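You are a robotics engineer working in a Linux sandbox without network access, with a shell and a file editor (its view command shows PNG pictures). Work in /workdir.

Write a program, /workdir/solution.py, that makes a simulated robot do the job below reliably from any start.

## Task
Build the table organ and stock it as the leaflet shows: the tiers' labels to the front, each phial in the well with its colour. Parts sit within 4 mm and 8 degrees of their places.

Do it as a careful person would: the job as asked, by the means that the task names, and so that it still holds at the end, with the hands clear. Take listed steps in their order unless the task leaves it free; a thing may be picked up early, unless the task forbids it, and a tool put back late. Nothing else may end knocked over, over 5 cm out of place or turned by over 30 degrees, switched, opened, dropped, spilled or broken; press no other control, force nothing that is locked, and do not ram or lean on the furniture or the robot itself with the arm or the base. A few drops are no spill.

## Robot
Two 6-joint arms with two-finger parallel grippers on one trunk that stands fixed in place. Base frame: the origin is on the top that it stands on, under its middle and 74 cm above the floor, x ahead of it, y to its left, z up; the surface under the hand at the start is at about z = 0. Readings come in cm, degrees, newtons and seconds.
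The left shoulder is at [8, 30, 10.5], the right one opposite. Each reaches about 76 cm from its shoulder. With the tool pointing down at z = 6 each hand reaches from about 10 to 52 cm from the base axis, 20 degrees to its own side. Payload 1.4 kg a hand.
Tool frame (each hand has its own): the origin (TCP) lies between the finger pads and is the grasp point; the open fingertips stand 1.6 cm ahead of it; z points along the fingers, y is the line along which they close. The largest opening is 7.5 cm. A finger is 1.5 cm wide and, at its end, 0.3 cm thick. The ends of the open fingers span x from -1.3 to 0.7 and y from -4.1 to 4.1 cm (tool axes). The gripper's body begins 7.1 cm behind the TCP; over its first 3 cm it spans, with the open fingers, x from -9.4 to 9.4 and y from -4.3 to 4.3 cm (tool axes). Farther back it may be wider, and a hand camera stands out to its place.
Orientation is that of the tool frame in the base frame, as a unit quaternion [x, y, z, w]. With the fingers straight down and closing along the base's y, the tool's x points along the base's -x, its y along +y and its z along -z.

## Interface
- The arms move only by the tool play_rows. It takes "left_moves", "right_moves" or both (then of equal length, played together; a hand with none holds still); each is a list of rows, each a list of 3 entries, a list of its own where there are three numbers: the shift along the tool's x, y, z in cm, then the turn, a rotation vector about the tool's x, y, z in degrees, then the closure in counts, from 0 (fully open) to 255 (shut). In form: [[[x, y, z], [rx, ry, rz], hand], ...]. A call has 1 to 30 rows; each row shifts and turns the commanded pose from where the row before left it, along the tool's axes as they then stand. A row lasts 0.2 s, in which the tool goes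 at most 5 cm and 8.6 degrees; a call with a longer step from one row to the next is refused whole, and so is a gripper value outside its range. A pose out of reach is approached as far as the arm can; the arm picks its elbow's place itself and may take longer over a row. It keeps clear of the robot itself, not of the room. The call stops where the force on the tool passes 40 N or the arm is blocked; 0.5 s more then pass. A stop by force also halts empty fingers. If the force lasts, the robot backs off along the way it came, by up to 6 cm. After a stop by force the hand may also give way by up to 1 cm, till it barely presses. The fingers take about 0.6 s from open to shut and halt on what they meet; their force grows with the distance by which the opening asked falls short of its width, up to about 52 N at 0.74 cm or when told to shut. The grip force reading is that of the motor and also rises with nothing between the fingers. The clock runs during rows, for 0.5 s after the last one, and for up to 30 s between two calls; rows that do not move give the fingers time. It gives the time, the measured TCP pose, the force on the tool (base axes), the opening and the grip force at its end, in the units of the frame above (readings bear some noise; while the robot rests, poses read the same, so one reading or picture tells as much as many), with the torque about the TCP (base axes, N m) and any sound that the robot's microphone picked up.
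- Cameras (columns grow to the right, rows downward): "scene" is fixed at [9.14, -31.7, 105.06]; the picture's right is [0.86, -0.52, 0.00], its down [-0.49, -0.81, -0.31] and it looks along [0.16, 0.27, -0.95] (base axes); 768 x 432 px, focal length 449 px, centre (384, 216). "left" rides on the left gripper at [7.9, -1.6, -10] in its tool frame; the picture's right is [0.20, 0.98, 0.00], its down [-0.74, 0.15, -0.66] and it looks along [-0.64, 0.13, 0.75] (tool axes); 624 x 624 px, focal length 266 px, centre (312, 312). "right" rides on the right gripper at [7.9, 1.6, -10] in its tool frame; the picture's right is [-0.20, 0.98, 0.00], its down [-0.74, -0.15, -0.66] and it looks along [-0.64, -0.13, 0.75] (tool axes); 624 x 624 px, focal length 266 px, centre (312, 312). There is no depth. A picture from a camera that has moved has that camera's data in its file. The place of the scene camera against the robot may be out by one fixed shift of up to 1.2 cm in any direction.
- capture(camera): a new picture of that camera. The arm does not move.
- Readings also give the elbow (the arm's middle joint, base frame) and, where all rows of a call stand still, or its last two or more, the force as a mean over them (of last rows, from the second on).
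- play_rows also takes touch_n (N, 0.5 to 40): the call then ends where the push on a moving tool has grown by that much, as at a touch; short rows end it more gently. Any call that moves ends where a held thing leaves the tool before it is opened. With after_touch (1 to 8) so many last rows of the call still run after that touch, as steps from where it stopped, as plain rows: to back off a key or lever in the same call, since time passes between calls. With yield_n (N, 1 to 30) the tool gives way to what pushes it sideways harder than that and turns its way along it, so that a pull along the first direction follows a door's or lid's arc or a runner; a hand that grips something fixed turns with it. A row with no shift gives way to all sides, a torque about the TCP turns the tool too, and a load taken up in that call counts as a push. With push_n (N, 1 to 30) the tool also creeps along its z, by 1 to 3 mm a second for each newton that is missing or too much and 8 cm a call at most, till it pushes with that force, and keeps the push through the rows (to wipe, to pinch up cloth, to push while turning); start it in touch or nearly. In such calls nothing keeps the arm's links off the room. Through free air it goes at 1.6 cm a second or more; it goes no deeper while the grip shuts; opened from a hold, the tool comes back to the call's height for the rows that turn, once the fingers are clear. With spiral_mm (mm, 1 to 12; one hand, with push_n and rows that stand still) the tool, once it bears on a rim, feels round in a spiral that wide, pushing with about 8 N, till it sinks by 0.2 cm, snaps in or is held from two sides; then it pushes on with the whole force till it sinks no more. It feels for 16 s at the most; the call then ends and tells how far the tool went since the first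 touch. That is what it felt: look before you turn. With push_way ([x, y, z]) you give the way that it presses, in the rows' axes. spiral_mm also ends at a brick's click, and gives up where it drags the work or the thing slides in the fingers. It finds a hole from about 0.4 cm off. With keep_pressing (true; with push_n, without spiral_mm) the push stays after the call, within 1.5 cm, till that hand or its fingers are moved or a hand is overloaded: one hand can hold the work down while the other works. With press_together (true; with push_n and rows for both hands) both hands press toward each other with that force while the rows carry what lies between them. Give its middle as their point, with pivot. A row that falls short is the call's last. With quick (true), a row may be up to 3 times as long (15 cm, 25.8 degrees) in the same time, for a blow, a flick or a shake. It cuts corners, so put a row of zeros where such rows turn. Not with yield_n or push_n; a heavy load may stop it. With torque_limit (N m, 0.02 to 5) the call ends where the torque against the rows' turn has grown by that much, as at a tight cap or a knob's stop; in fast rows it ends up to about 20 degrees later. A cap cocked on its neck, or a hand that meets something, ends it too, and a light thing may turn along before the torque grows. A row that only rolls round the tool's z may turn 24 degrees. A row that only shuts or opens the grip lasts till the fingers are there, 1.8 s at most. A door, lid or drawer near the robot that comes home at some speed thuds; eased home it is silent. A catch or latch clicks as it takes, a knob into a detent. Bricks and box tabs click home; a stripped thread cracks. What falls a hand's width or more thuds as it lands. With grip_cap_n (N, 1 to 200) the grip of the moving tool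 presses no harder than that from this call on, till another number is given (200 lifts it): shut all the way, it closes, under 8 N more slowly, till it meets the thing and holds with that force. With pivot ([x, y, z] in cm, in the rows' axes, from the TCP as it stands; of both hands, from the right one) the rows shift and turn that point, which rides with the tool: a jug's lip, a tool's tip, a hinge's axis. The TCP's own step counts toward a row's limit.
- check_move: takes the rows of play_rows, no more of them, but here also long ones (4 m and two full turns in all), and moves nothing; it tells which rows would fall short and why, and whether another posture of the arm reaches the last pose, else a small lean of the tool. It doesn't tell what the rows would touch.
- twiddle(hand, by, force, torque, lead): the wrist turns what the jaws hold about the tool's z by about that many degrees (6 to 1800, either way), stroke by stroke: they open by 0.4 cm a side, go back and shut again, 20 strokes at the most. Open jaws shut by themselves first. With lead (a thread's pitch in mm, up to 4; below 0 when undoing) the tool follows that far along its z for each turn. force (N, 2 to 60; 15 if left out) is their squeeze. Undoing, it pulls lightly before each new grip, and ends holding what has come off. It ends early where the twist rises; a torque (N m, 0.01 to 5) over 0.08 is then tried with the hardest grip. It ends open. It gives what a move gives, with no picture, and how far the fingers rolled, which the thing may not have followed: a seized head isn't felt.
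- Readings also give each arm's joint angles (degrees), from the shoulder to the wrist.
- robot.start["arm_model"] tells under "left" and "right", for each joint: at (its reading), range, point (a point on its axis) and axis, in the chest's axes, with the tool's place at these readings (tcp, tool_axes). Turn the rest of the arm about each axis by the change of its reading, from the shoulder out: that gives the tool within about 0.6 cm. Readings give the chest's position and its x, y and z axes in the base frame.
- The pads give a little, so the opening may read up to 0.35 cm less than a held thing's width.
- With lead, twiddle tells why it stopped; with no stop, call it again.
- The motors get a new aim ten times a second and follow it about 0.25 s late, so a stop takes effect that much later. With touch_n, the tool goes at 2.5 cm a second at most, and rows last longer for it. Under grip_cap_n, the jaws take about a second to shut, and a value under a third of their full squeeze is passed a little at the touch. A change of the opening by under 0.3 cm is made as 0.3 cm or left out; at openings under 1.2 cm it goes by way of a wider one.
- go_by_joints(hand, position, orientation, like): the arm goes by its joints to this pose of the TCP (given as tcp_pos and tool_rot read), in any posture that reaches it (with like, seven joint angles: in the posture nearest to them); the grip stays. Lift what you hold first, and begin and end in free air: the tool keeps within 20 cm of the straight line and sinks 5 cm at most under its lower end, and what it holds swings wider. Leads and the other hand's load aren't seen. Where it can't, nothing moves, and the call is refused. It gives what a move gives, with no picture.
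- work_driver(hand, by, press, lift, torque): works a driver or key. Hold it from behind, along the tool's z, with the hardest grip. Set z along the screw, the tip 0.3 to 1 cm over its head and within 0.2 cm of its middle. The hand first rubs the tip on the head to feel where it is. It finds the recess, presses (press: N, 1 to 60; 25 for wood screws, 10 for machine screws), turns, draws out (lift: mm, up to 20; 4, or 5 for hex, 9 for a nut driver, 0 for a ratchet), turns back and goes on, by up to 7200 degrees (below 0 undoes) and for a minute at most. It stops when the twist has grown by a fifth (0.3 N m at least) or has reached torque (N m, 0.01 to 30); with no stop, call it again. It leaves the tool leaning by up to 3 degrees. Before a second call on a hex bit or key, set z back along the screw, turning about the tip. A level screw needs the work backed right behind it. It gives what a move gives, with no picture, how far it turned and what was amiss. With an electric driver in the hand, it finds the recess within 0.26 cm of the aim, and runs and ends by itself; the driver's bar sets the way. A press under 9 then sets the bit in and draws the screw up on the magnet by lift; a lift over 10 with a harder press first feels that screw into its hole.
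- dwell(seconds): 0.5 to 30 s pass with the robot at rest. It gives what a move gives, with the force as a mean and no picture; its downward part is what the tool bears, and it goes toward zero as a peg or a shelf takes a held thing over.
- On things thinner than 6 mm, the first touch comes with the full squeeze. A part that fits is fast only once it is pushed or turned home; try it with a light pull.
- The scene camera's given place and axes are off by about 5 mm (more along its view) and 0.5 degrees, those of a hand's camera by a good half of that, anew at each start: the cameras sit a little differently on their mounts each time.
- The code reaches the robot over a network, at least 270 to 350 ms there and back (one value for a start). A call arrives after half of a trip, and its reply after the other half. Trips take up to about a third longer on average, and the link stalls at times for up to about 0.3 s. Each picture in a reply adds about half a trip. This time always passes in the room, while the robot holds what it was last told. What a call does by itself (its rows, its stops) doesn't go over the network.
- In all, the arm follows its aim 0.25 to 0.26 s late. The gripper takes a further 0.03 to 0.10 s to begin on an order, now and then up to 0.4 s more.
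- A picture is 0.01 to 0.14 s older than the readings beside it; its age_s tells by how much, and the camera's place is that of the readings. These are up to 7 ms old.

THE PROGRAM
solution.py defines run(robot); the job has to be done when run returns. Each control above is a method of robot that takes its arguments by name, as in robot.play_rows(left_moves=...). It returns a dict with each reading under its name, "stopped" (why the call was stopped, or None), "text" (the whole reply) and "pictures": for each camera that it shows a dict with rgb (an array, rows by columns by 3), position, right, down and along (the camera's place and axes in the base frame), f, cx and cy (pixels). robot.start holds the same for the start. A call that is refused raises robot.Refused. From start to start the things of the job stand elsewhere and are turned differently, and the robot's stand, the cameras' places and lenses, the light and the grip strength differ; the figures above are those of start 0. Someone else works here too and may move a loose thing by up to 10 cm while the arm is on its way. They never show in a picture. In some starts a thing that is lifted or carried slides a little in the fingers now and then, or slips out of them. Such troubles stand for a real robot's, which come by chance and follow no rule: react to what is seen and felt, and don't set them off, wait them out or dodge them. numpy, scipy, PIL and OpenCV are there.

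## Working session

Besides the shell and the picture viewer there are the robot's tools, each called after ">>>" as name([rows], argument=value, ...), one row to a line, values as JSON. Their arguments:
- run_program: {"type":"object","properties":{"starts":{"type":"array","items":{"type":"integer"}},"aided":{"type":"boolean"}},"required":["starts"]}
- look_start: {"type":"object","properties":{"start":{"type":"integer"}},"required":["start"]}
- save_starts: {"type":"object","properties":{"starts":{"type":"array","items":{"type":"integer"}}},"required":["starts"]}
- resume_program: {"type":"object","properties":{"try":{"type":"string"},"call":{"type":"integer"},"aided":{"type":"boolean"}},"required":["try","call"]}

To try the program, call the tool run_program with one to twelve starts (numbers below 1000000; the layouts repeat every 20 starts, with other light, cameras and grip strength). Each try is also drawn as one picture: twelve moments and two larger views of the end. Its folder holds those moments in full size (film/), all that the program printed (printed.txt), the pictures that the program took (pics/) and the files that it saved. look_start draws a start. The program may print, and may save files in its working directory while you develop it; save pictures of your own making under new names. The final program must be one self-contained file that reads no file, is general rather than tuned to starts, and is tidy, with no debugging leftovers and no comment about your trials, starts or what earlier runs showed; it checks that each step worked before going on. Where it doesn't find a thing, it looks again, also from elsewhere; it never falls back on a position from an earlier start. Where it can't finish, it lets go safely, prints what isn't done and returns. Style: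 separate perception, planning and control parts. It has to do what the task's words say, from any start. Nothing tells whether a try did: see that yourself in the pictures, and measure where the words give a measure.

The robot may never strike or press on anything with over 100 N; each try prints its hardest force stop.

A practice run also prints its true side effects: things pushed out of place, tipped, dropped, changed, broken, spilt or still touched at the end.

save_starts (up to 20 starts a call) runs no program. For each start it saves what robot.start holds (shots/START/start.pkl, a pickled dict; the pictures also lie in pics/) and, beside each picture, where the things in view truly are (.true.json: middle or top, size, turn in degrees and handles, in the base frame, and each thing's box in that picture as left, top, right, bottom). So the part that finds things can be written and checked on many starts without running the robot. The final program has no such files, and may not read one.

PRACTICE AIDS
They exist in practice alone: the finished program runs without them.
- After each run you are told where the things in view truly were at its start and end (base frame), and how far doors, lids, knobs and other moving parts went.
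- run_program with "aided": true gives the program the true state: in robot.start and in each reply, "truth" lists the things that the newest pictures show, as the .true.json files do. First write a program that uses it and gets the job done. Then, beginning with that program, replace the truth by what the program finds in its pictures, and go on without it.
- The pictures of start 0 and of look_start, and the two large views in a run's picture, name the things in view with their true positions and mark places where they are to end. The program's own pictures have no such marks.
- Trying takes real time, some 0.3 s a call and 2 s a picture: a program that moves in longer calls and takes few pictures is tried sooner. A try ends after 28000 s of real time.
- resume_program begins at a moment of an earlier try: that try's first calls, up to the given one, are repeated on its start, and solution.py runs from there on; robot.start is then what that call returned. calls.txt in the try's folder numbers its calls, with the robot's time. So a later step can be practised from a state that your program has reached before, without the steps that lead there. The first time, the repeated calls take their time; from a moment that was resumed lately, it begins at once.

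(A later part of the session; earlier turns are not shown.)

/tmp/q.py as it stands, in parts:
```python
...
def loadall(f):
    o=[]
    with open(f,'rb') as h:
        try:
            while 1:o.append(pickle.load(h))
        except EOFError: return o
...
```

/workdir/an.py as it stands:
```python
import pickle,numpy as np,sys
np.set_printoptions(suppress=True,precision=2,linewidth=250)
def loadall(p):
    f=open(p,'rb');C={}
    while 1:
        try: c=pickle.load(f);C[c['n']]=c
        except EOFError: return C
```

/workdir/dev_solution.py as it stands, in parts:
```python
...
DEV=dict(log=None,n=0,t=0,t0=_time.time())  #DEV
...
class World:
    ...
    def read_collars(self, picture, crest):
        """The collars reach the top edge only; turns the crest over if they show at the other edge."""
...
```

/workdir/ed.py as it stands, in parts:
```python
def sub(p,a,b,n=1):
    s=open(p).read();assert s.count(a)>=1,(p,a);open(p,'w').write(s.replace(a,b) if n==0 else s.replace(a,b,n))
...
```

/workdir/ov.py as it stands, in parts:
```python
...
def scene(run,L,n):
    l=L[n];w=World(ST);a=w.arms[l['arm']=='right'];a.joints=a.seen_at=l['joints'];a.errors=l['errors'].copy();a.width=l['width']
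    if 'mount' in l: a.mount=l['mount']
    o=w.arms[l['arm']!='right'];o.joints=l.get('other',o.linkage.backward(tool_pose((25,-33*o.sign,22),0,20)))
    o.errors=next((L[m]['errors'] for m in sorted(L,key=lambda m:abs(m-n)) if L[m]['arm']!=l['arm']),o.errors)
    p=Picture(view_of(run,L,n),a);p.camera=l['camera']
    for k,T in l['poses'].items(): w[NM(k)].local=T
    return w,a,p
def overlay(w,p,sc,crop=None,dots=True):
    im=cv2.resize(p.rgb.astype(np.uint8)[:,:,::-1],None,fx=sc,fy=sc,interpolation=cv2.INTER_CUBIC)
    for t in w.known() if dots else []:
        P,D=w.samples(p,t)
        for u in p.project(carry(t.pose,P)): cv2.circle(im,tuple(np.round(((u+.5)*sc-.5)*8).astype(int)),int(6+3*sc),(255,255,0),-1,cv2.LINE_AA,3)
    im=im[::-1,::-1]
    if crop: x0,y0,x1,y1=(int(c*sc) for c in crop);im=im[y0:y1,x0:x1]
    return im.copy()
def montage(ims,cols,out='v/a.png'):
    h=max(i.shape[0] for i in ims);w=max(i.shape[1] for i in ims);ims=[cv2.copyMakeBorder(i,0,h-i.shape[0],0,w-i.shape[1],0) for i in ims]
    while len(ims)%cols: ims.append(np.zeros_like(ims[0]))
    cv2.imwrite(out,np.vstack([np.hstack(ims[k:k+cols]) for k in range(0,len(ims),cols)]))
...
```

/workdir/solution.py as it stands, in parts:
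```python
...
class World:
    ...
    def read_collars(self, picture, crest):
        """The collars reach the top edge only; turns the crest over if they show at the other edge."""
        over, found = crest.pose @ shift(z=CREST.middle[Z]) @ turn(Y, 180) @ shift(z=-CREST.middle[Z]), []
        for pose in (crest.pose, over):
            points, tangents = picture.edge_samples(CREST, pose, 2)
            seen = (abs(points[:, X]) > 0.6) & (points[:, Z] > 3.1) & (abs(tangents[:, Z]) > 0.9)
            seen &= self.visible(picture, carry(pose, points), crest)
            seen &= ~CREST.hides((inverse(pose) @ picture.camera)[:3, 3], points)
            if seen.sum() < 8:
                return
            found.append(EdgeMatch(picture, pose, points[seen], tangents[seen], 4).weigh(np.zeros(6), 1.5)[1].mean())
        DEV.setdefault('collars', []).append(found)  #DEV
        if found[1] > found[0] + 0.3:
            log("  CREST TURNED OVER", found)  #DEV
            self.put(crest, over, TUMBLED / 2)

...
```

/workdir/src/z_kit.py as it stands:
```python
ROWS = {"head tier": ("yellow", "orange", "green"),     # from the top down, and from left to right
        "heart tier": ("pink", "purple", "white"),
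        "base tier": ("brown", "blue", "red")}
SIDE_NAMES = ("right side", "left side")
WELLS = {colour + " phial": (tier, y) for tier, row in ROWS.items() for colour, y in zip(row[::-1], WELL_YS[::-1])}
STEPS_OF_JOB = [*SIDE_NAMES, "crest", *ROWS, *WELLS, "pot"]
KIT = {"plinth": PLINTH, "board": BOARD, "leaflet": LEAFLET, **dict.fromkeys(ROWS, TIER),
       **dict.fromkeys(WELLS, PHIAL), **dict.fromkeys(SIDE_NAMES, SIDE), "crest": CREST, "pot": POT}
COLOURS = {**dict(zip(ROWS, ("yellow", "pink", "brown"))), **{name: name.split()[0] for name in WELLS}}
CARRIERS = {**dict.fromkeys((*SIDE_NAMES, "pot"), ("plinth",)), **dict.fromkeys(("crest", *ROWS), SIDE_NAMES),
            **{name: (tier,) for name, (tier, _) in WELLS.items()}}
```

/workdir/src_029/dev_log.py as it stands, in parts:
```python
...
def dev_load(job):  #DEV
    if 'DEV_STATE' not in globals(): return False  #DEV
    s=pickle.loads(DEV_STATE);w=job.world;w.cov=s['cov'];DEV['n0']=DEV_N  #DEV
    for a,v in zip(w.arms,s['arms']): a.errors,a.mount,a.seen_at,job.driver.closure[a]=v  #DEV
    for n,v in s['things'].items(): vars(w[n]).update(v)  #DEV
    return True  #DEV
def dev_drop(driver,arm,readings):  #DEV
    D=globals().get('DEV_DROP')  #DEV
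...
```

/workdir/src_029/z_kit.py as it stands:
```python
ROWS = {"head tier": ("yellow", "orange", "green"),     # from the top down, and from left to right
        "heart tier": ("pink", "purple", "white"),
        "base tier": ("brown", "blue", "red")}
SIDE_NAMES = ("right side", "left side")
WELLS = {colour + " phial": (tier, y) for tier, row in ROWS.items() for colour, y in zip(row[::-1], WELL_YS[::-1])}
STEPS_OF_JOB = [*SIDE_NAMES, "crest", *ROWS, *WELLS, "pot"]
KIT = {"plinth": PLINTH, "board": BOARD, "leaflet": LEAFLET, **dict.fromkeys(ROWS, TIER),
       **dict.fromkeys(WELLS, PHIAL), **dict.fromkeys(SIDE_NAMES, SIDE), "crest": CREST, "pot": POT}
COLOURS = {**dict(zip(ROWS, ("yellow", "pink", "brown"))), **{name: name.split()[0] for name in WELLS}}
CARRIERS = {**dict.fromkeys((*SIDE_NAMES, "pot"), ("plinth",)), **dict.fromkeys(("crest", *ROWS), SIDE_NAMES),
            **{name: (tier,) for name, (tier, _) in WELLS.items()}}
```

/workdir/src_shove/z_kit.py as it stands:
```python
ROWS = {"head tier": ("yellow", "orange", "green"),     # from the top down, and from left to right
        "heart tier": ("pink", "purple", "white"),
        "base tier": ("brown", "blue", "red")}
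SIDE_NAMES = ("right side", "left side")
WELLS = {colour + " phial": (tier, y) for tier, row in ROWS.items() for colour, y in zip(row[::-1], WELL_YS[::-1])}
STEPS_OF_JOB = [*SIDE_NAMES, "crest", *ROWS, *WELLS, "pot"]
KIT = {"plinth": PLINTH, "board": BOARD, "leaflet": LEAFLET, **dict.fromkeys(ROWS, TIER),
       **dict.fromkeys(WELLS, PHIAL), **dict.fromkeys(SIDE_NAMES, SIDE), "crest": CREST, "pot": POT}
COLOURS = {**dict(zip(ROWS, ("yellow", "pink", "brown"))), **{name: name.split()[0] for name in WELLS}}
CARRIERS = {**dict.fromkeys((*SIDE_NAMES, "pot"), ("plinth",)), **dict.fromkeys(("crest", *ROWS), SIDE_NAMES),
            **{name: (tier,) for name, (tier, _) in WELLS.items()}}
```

```bash
cd /workdir && export OMP_NUM_THREADS=1 && cat > cc.py <<'E'
from ov import *
import ov,os
for run in sorted(sum([glob.glob(f'runs/{a}*') for a in sys.argv[1:]],[])):
    L=loadall(run+'/looks.pkl');rows=[]
    for n,l in L.items():
        if 'crest' in l['poses'] and 'crest' not in l['held'] and l['quality'].get('crest',(0,))[0]>.5:
            w,a,p=scene(run,L,n);DEV['collars']=[];w.read_collars(p,w['crest'])
            if DEV['collars']: rows.append((n,*DEV['collars'][0]))
    r=np.array(rows).reshape(-1,3);d=r[:,2]-r[:,1]
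    print(run,len(r),'median',np.median(r[:,1:],0),'worst',[(int(n),round(a,2),round(b,2)) for n,a,b in r[np.argsort(-d)[:5]]],flush=True)
E
(python cc.py 030 029 > /tmp/s0.txt 2>&1 & python cc.py 025_start10 025_start11 > /tmp/s1.txt 2>&1; wait); cat /tmp/s0.txt /tmp/s1.txt
```

```text
runs/029_start141 6 median [0.83 0.17] worst [(54, 0.81, 0.69), (55, 0.87, 0.59), (20, 0.84, 0.18), (24, 0.83, 0.17), (16, 0.82, 0.15)]
runs/030_start40 38 median [0.82 0.64] worst [(162, 0.27, 0.81), (189, 0.29, 0.68), (160, 0.43, 0.8), (147, 0.43, 0.79), (130, 0.47, 0.83)]
runs/030_start43 19 median [0.79 0.49] worst [(138, 0.2, 0.83), (147, 0.2, 0.83), (140, 0.21, 0.83), (89, 0.8, 0.74), (54, 0.8, 0.64)]
runs/030_start47 16 median [0.72 0.55] worst [(111, 0.18, 0.8), (151, 0.19, 0.8), (115, 0.19, 0.79), (119, 0.19, 0.78), (113, 0.23, 0.8)]
runs/030_start62 4 median [0.78 0.38] worst [(124, 0.79, 0.46), (115, 0.76, 0.37), (127, 0.77, 0.38), (119, 0.79, 0.27)]
runs/030_start71 71 median [0.85 0.62] worst [(31, 0.79, 0.7), (121, 0.85, 0.7), (118, 0.84, 0.66), (444, 0.84, 0.66), (300, 0.85, 0.66)]
runs/030_start77 14 median [0.77 0.6 ] worst [(142, 0.77, 0.77), (55, 0.8, 0.71), (92, 0.71, 0.62), (42, 0.79, 0.68), (90, 0.71, 0.6)]
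runs/025_start100 35 median [0.81 0.58] worst [(99, 0.71, 0.63), (96, 0.69, 0.61), (164, 0.51, 0.43), (339, 0.81, 0.73), (129, 0.79, 0.71)]
runs/025_start106 28 median [0.78 0.56] worst [(144, 0.21, 0.4), (289, 0.71, 0.69), (450, 0.75, 0.71), (122, 0.77, 0.73), (121, 0.77, 0.7)]
runs/025_start110 27 median [0.8  0.63] worst [(512, 0.77, 0.73), (368, 0.79, 0.74), (454, 0.79, 0.72), (295, 0.78, 0.68), (305, 0.77, 0.65)]
runs/025_start113 24 median [0.78 0.64] worst [(481, 0.74, 0.71), (383, 0.75, 0.7), (98, 0.75, 0.69), (100, 0.71, 0.64), (277, 0.8, 0.7)]
runs/025_start118 29 median [0.82 0.67] worst [(143, 0.42, 0.45), (153, 0.69, 0.7), (358, 0.81, 0.76), (126, 0.8, 0.75), (286, 0.84, 0.78)]
runs/025_start119 37 median [0.82 0.61] worst [(137, 0.79, 0.72), (411, 0.85, 0.76), (499, 0.81, 0.73), (196, 0.72, 0.61), (135, 0.82, 0.71)]
```

```bash
cd /workdir && export OMP_NUM_THREADS=1 && python - <<'E'
from ed import *
sub(P,"if found[1] > found[0] + 0.3:","if found[1] > max(found[0] + 0.3, 0.6):")
sub('src/dev_log.py',"    return True  #DEV\n","    exec(globals().get('DEV_HOOK',''))  #DEV\n    return True  #DEV\n")
E
python - <<'E'
from ov import *
ims=[]
for r,n in (('030_start47',151),('030_start40',264),('030_start77',143)):
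    run='runs/'+r;L=loadall(run+'/looks.pkl');w,a,p=scene(run,L,n);ims.append(overlay(w,p,1,None,False))
montage(ims,3)
E
./build.sh 030_start71 86 && cat >> solution.py <<'E'
DEV_HOOK="t=w['right side'];t.local=None;t.fell_at=np.array([33,-3,10.])"
DEV_UNTIL=['crest'];DEV_STOP=330
E
```

```text
runs/030_start71/state_86.pkl
```

View /workdir/v/a.png

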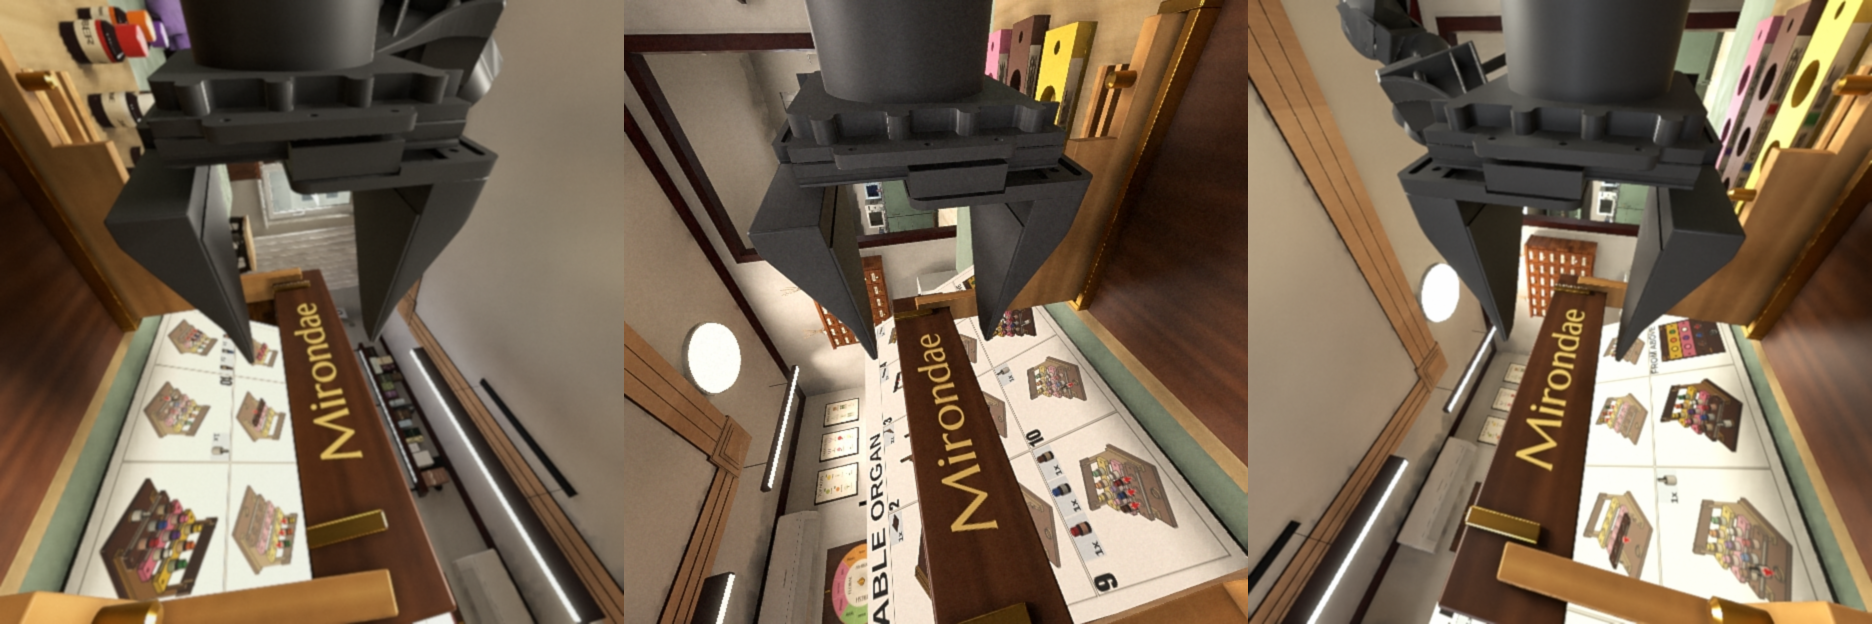

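```bash
cd /workdir && ls && wc -l solution.py src/*.py && tail -20 solution.py | cut -c1-300
```

```text
G.json
an.py
ba.py
ba2.py
build.sh
cc.py
cl.py
cm.py
cs.py
d1.py
db.py
db2.py
dev_solution.py
ed.py
es.py
g1.py
g2.py
g3.py
geo.py
gp.py
hg.py
hg2.py
ke.py
ke2.py
lb.py
lf.py
lg.sh
lib0.py
m.py
mock.py
ov.py
peek.py
pics
pq.py
pq2.py
ps.py
q.py
rl.py
runs
sb.py
sd.py
shots
sm.sh
so.py
solution.py
src
src_011
src_012
src_016
src_021
src_022
src_025
src_029
src_shove
start0
sv.py
t1.py
ta.py
tab.py
tb.py
tf.py
tp.py
tq.py
tr.py
ts.py
tt.py
v
vw.py
ways.py
   2646 solution.py
    106 src/a_geometry.py
    466 src/b_models.py
     96 src/c_world.py
    569 src/d_perception.py
    258 src/d_search.py
     40 src/dev_log.py
     11 src/dev_truth.py
    446 src/e_planning.py
    509 src/f_control.py
    138 src/g_job.py
     13 src/z_kit.py
   5298 total
            with suppress(Trouble):
                step()


def run(robot):
    job = Job(robot)
    job.scout.surveyed = dev_load(job)  #DEV
    try:
        job.work()
    except Trouble as trouble:
        print("Stopped:", trouble)
    job.withdraw()
    layout = job.world.layout()
    undone = [name for name in STEPS_OF_JOB if job.world[name].missed or not is_seated(layout, name, 0.5, 8)]
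    print("Not done: " + ", ".join(undone) if undone else "The organ is built and stocked.")

DEV_N=86
DEV_STATE=b'\x80\x04\x95\x98\x01\x00\x00\x00\x00\x00\x00}\x94(\x8c\x05start\x94}\x94(\x8c\x04left\x94\x8c\x16numpy._core.multiarray\x94\x8c\x0c_reconstruct\x94\x93\x94\x8c\x05numpy\x94\x8c\x07ndarray\x94\x93\x94K\x00\x85\x94C\x01b\x94\x87\x94R\x94(K\x01K\x02\x85\x94h\x07\x8c\x05dtype\x94\x93\x94\x8c
DEV_HOOK="t=w['right side'];t.local=None;t.fell_at=np.array([33,-3,10.])"
DEV_UNTIL=['crest'];DEV_STOP=330
```

>>> resume_program(try="030_start71", call=86)

```text
start 71: the program ran to its end; ended at 516 s after 158 calls; force stops 0; side effects: none; picture: runs/031_start71/film.png
truly, at the start (base frame, cm): stepped organ side middle [34.5, 5.5, 8.7], turned -90.0 degrees; stepped organ side middle [34.5, 10.0, 8.7], turned -90.0 degrees; organ crest board middle [47.3, -3.8, 3.4], turned 89.0 degrees; base note tier middle [34.5, -37.3, 2.1], turned -180.0 degrees; brown capped phial middle [30.9, 20.9, 4.2], turned -10.0 degrees; blue capped phial middle [37.4, 28.0, 4.2], turned -90.0 degrees; red capped phial middle [25.0, 16.0, 4.2], turned -90.0 degrees; heart note tier middle [38.8, -47.9, 2.1], turned 179.0 degrees; pink capped phial middle [37.4, 16.0, 4.2], turned -90.0 degrees; purple capped phial middle [25.0, 28.0, 4.2], turned -90.0 degrees; white capped phial middle [32.3, 14.8, 4.2], turned -67.0 degrees; head note tier middle [34.5, -29.5, 2.1], turned -180.0 degrees; yellow capped phial middle [37.4, 22.0, 4.2], turned -90.0 degrees; orange capped phial middle [23.8, 22.7, 4.2], turned -169.0 degrees; green capped phial middle [31.2, 28.0, 4.2], turned -90.0 degrees; china blotter pot middle [53.4, 16.5, 1.4], turned -89.0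 degrees
truly, at the end (base frame, cm): stepped organ side middle [35.6, -17.8, 10.3], turned -90.0 degrees; stepped organ side middle [35.5, -0.2, 10.3], turned -90.0 degrees; organ crest board middle [43.0, -9.0, 17.5], turned 90.0 degrees; base note tier middle [34.5, -37.3, 2.1], turned -180.0 degrees; brown capped phial middle [30.9, 20.9, 4.2], turned -10.0 degrees; blue capped phial middle [37.4, 28.0, 4.2], turned -90.0 degrees; red capped phial middle [25.0, 16.0, 4.2], turned -90.0 degrees; heart note tier middle [38.8, -47.9, 2.1], turned 178.0 degrees; pink capped phial middle [37.4, 16.0, 4.2], turned -90.0 degrees; purple capped phial middle [25.0, 28.0, 4.2], turned -90.0 degrees; white capped phial middle [32.3, 14.8, 4.2], turned -67.0 degrees; head note tier middle [34.5, -29.5, 2.1], turned -180.0 degrees; yellow capped phial middle [37.4, 22.0, 4.2], turned -90.0 degrees; orange capped phial middle [23.8, 22.7, 4.2], turned -169.0 degrees; green capped phial middle [31.2, 28.0, 4.2], turned -90.0 degrees; china blotter pot middle [53.4, 16.5, 1.4], turned -89.0 degrees
```

```bash
cd /workdir && cut -c1-220 runs/031_start71/printed.txt | head -120
```

```text
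(no output)
```

View /workdir/runs/031_start71/film.png

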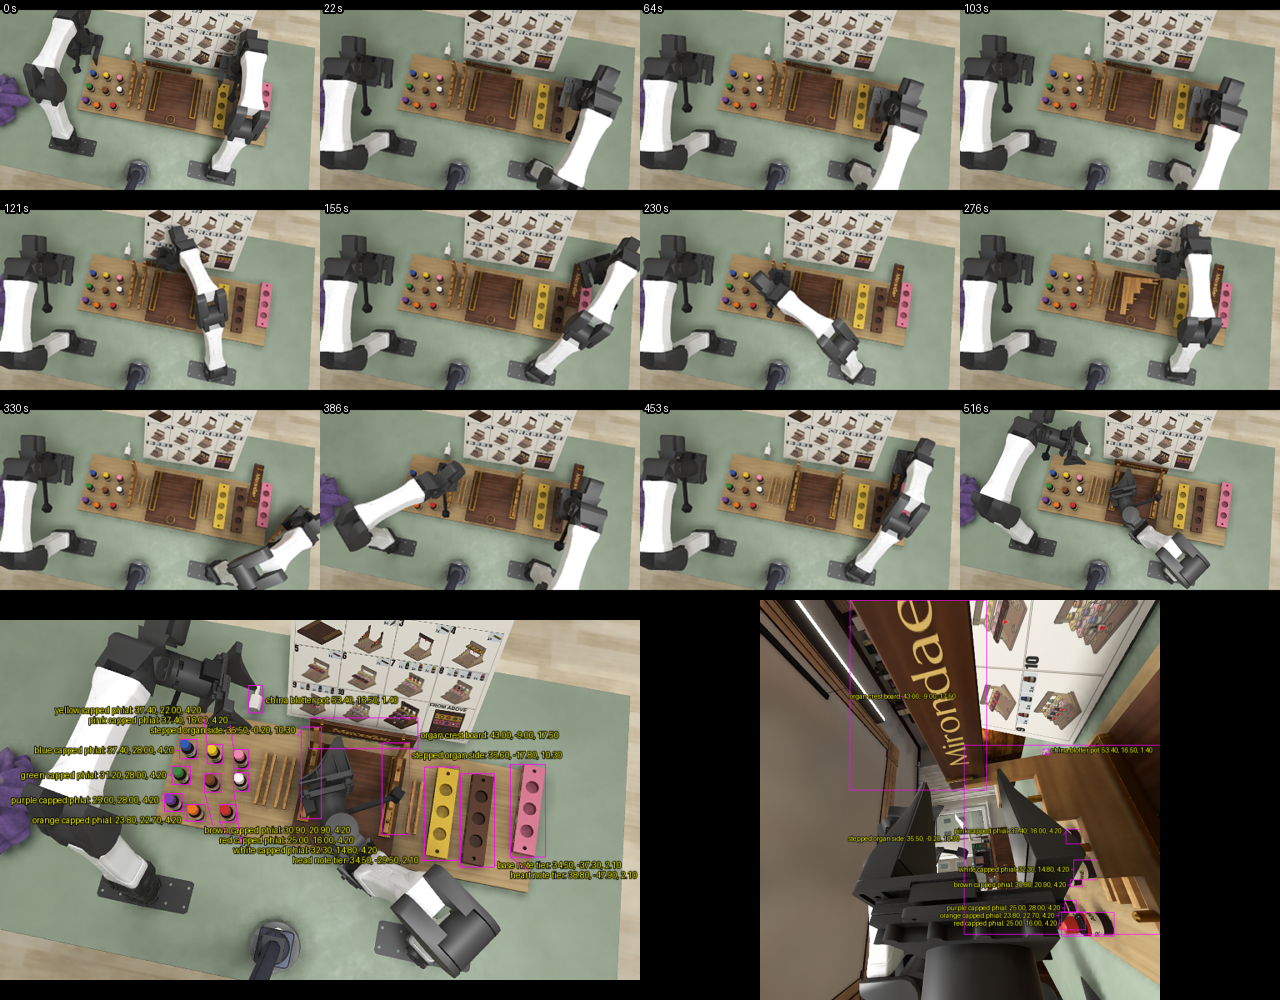

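```bash
cd /workdir && ls runs/031_start71 | head -20; cat sm.sh; cat lg.sh; cat build.sh
```

```text
calls.pkl
calls.txt
film
film.png
log.txt
looks.pkl
pics
printed.txt
solution.py
state_122.pkl
state_160.pkl
state_195.pkl
state_244.pkl
state_92.pkl
#!/bin/bash
for r in runs/$1_*; do echo == $r $(grep -o 'rss=[0-9]*' $r/log.txt | tail -1) SLID $(grep -c SLID $r/log.txt) refit $(grep -c refit $r/log.txt) MISSING $(grep -c MISSING $r/log.txt) moves $(grep -c MOVE $r/log.txt); awk '/MOVE/{m=$3" "$4;k=0} /TROUBLE|DROP|STOP|SOUND|SET DOWN|held off/{print substr($0,1,130)} /hover/{if(++k>1)print $1,"retry",m}' $r/log.txt; done
#!/bin/bash
# lg.sh run : short log
grep -E 'MOVE|TROUBLE|MISSING|SLID|STOP|SOUND|SET DOWN|placed|!' runs/$1*/log.txt | cut -c1-${2:-140}
#!/bin/bash
# build.sh [final | RUNPREFIX CALL]
cd /workdir/src
cat a_geometry.py b_models.py z_kit.py dev_log.py c_world.py d_perception.py $(ls d_search.py 2>/dev/null) e_planning.py f_control.py g_job.py > ../dev_solution.py
cd ..
if [ "$1" = final ]; then grep -v '#DEV' dev_solution.py > solution.py; else cp dev_solution.py solution.py; fi
if [ -n "$2" ]; then python -c "
import glob;f=glob.glob('runs/$1*/state_$2.pkl')[0];open('solution.py','a').write('\nDEV_N=$2\nDEV_STATE='+repr(open(f,'rb').read())+'\n');print(f)"; fi
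python -c "import solution"
```

```bash
cd /workdir && export OMP_NUM_THREADS=1 && ./build.sh && (timeout 550 python mock.py 0 2 > /tmp/m1.txt 2>&1 & timeout 550 python mock.py 4 8 > /tmp/m2.txt 2>&1; wait); tail -5 /tmp/m1.txt /tmp/m2.txt
```

```text
tail: option used in invalid context -- 5
```

```bash
cd /workdir && cat /tmp/m1.txt | tail -n 8; cat /tmp/m2.txt | tail -n 8; cut -c1-170 runs/031_start71/log.txt | head -90
```

```text
    print('==',s,end=' ');run(r)
                          ~~~^^^
  File "<string>", line 2635, in run
  File "<string>", line 2596, in work
  File "<string>", line 2559, in advance
  File "<string>", line 2197, in survey
  File "<string>", line 2181, in search
TypeError: locate() takes 5 positional arguments but 6 were given
    print('==',s,end=' ');run(r)
                          ~~~^^^
  File "<string>", line 2635, in run
  File "<string>", line 2596, in work
  File "<string>", line 2559, in advance
  File "<string>", line 2197, in survey
  File "<string>", line 2181, in search
TypeError: locate() takes 5 positional arguments but 6 were given
  0 MISSING ['right side']
  2   look r [-0.03  0.02  0.03] [ 0.07  0.09 -0.13] 15 
  2 MISSING ['right side']
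  4   look r [ 0.05 -0.03 -0.  ] [-0.07 -0.1   0.01] 11 
  4   search right side FOUND 1 1.15  0.85 [ 33.   -10.8    4.04] 5 0.07
  6   look r [ 0.02  0.03 -0.02] [ 0.12 -0.09  0.04] 16 
  6 MOVE right side right 2.1 [ 28.21 -55.46   0.02] tilt 52 t=270 rss=251
  8   look r [-0.01  0.01  0.04] [ 0.11 -0.1  -0.08] 8 
 10   look r [-0.03 -0.03  0.  ] [-0.06  0.11 -0.08] 6 
 12   look r [ 0.03 -0.03  0.02] [ 0.03 -0.07 -0.07] 6 
 15   look r [-0.02 -0.01 -0.  ] [-0.02  0.05 -0.04] 6 
 15   before grip [-0.05  0.01  0.03]
 16   width 2.1 2.1
 19   look r [ 0.03 -0.01  0.02] [-0.   -0.1   0.02] 8 righ:74/289
 19   in hand [-0.06  0.06 -0.1 ] [-0.09 -0.04 -0.14] 2.1
 22   look r [0.06 0.02 0.02] [-0.36 -0.01  0.09] 3 righ:75/290 boar:41/49
 24   look r [ 0.   -0.01  0.  ] [-0.02 -0.02  0.  ] 2 righ:76/292 boar:33/43
 29   hover (0, 0, 0) [-0.02 -0.06  0.24  0.   -0.01  0.28] [-0.19 -0.03  0.19] [ 0.5  1.2 -0.7]
 30     push False [ 0.03  0.17 -0.1 ] [-2.6  0.5 -1.3]
 31     push False [-0.04  0.02 -0.11] [-0.2  0.2 -0.4]
 32     push False [-0.    0.05 -0.1 ] [-1.6  0.2  0.3]
 33   look r [-0.01 -0.02  0.02] [-0.04 -0.02  0.  ] 2 righ:76/292 boar:31/42
 33   down [ 0.   -0.09  0.07 -0.01 -0.1   0.08] [-0.12  0.04 -0.05] [-1.6  0.2  0.3]
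 36   look r [ 0.01 -0.02  0.03] [-0.17  0.2   0.04] 3 boar:40/49
 36 MOVE right side right 0.94 final tilt 35 t=316 rss=377
 38   look r [ 0.04  0.03 -0.01] [ 0.26 -0.13  0.23] 5 
 40   look r [-0.04 -0.03  0.02] [-0.01  0.05 -0.15] 3 
 42   look r [-0.01 -0.01  0.  ] [ 0.01  0.02 -0.04] 3 
 48   look r [ 0.04  0.06 -0.02] [ 0.16 -0.01  0.07] 3 
 48   before grip [ 0.02 -0.11 -0.03]
 49   width 0.92 0.94
 52   look r [-0.01  0.01 -0.05] [0.06 0.06 0.03] 3 righ:74/225
 52   in hand [-0.06  0.01 -0.01] [ 0.2  -0.12 -0.14] 0.92
 54   look r [0.04 0.02 0.08] [ 0.29 -0.29 -0.01] 8 righ:75/225
 56   look r [-0.01  0.01  0.02] [ 0.11 -0.02  0.11] 8 righ:75/225
 61   hover (0, 0, 0) [-0.3  -0.03  2.39 -0.31 -0.08  1.5 ] [-0.12  2.99 -0.15] [-0.5  0.  -1.8]
 62     push False [-0.02  0.02 -0.13] [ 0.1  0.7 -0.7]
 64     push False [ 0.14 -0.06  0.07] [-2.7 -0.7 -1.1]
 65     push False [0.14 0.01 0.08] [-1.8  1.9 -0.4]
 66     push False [0.12 0.   0.07] [-2.5  0.8 -1.9]
 67   entry [0.06 0.08 0.7  0.06 0.08 0.54] [0.13 0.57 0.02] [1.  0.5 0.2]
 68   look r [-0.06 -0.04 -0.04] [-0.06  0.21 -0.  ] 8 righ:75/202
 68   entered [-0.02 -0.    0.67 -0.02  0.03  0.43] [0.14 0.82 0.1 ] [1.  0.5 0.2]
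 69     push False [ 0.02 -0.   -0.11] [0.8 0.4 3.2]
 71   look r [ 0.02 -0.01  0.03] [ 0.01 -0.07 -0.02] 8 righ:73/170
 71   down [ 0.04 -0.02  0.03  0.04 -0.02  0.06] [-0.1  -0.11 -0.01] [-3.6 -2.3  5.4]
 74   look r [ 0.05 -0.02 -0.03] [-0.17 -0.09 -0.03] 8 
 74   placed [-0.   -0.02  0.05] [0.1  0.19 0.02]
 74 MOVE left side left 0.94 final tilt 35 t=376 rss=377
 77   look l [ 0.05 -0.01  0.01] [-0.05 -0.19  0.3 ] 11 
 79   look l [-0.07 -0.01 -0.02] [-0.05 -0.04 -0.25] 11 
 81   look l [ 0.    0.02 -0.  ] [-0.03 -0.05 -0.06] 10 
 87   look l [ 0.03  0.02 -0.04] [ 0.01 -0.02 -0.02] 9 
 87   before grip [-0.04 -0.08  0.08]
 88   width 0.92 0.94
 91   look l [-0.05  0.02 -0.01] [0.04 0.14 0.04] 10 left:72/229
 91   in hand [-0.13 -0.05 -0.11] [ 0.26 -0.23 -0.3 ] 0.92
 93   look l [ 0.15 -0.02 -0.  ] [-0.09 -0.2   0.27] 7 left:71/229
 95   look l [-0.06  0.   -0.01] [ 0.01  0.14 -0.1 ] 7 left:71/228
 98   hover (0, 0, 0) [-0.32 -0.03  2.39 -0.34 -0.04  1.45] [-0.1   3.16 -0.03] [-1.2  2.1 -1.2]
101   entry [ 0.04 -0.06  0.69  0.04 -0.19  0.51] [-0.11  0.61 -0.44] [ 1.6 -1.9 -1.3]
102   look l [ 0.01  0.04 -0.04] [ 0.15 -0.    0.06] 7 left:71/173
102   entered [ 0.06  0.03  0.66  0.06 -0.06  0.49] [ 0.18  0.6  -0.28] [ 1.6 -1.9 -1.3]
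103     push False [-0.04 -0.02 -0.1 ] [ 3.  -2.2  4.4]
104     push False [-0.06  0.01 -0.07] [-1.   0.   0.5]
105     push False [-0.16 -0.09 -0.1 ] [ 0.  -2.2  3. ]
106   look l [-0.   -0.03  0.01] [-0.08 -0.02 -0.06] 7 left:70/227
106   down [0.2  0.05 0.01 0.19 0.1  0.12] [ 0.65 -0.38  0.18] [ 0.  -2.2  3. ]
109   look l [ 0.01  0.04 -0.04] [ 0.11 -0.08  0.04] 9 
109   placed [0.13 0.02 0.06] [ 0.26 -0.21  0.03]
109 MOVE crest right 4.3 final tilt 90 t=428 rss=377
112   look r [ 0.04  0.05 -0.06] [0.02 0.12 0.06] 5 
114   look r [-0.01 -0.07 -0.03] [ 0.04  0.02 -0.05] 5 
116   look r [ 0.01 -0.04  0.02] [-0.03 -0.07 -0.06] 5 
123   look r [0.   0.02 0.02] [ 0.04 -0.01 -0.07] 5 
123   before grip [-0.03 -0.03  0.05]
124   width 4.28 4.3
127   look r [-0.01  0.   -0.02] [ 0.02  0.04 -0.02] 4 cres:77/146
127   in hand [ 0.02  0.   -0.12] [-0.15  0.19 -0.45] 4.28
130   look r [0.02 0.04 0.16] [ 0.15 -0.27  0.08] 5 cres:78/146
132   SLID crest 0.65 0.69 [ 0.46  0.78 -0.19  1.13  0.    3.3 ]
133   look l [-0.03 -0.08  0.08] [-0.52  0.07 -0.07] 8 cres:69/55
134   look r [ 0.03  0.11 -0.09] [0.16 0.24 0.27] 11 cres:77/196
135   hover (0, 0, 0) [-0.47  0.    2.83 -0.48 -0.    2.82] [-0.2  25.44 -0.  ] [-1.4 -0.7 -0.5]
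137   entry [ 0.51 -0.02  1.47  0.48 -0.02  1.53] [0.18 0.06 0.12] [ 0.5 -0.8  1. ]
138   look l [ 0.03  0.   -0.03] [ 0.02  0.08 -0.03] 4 left:46/188 cres:63/67
139   look r [-0.05 -0.07  0.01] [-0.27 -0.25 -0.18] 6 cres:75/143 pink:47/17
139   entered [ 0.32 -0.01  1.53  0.45 -0.01  1.51] [-0.09 -0.18 -0.4 ] [ 0.5 -0.8  1. ]
141   ledge [ 0.01 -0.02  1.41 -0.01 -0.02  1.36] [-0.18  0.14  0.07] [-1.   0.1 -1.1]
142     push False [ 0.11 -0.05 -0.87] [-1.7 -0.4  2.8]
```

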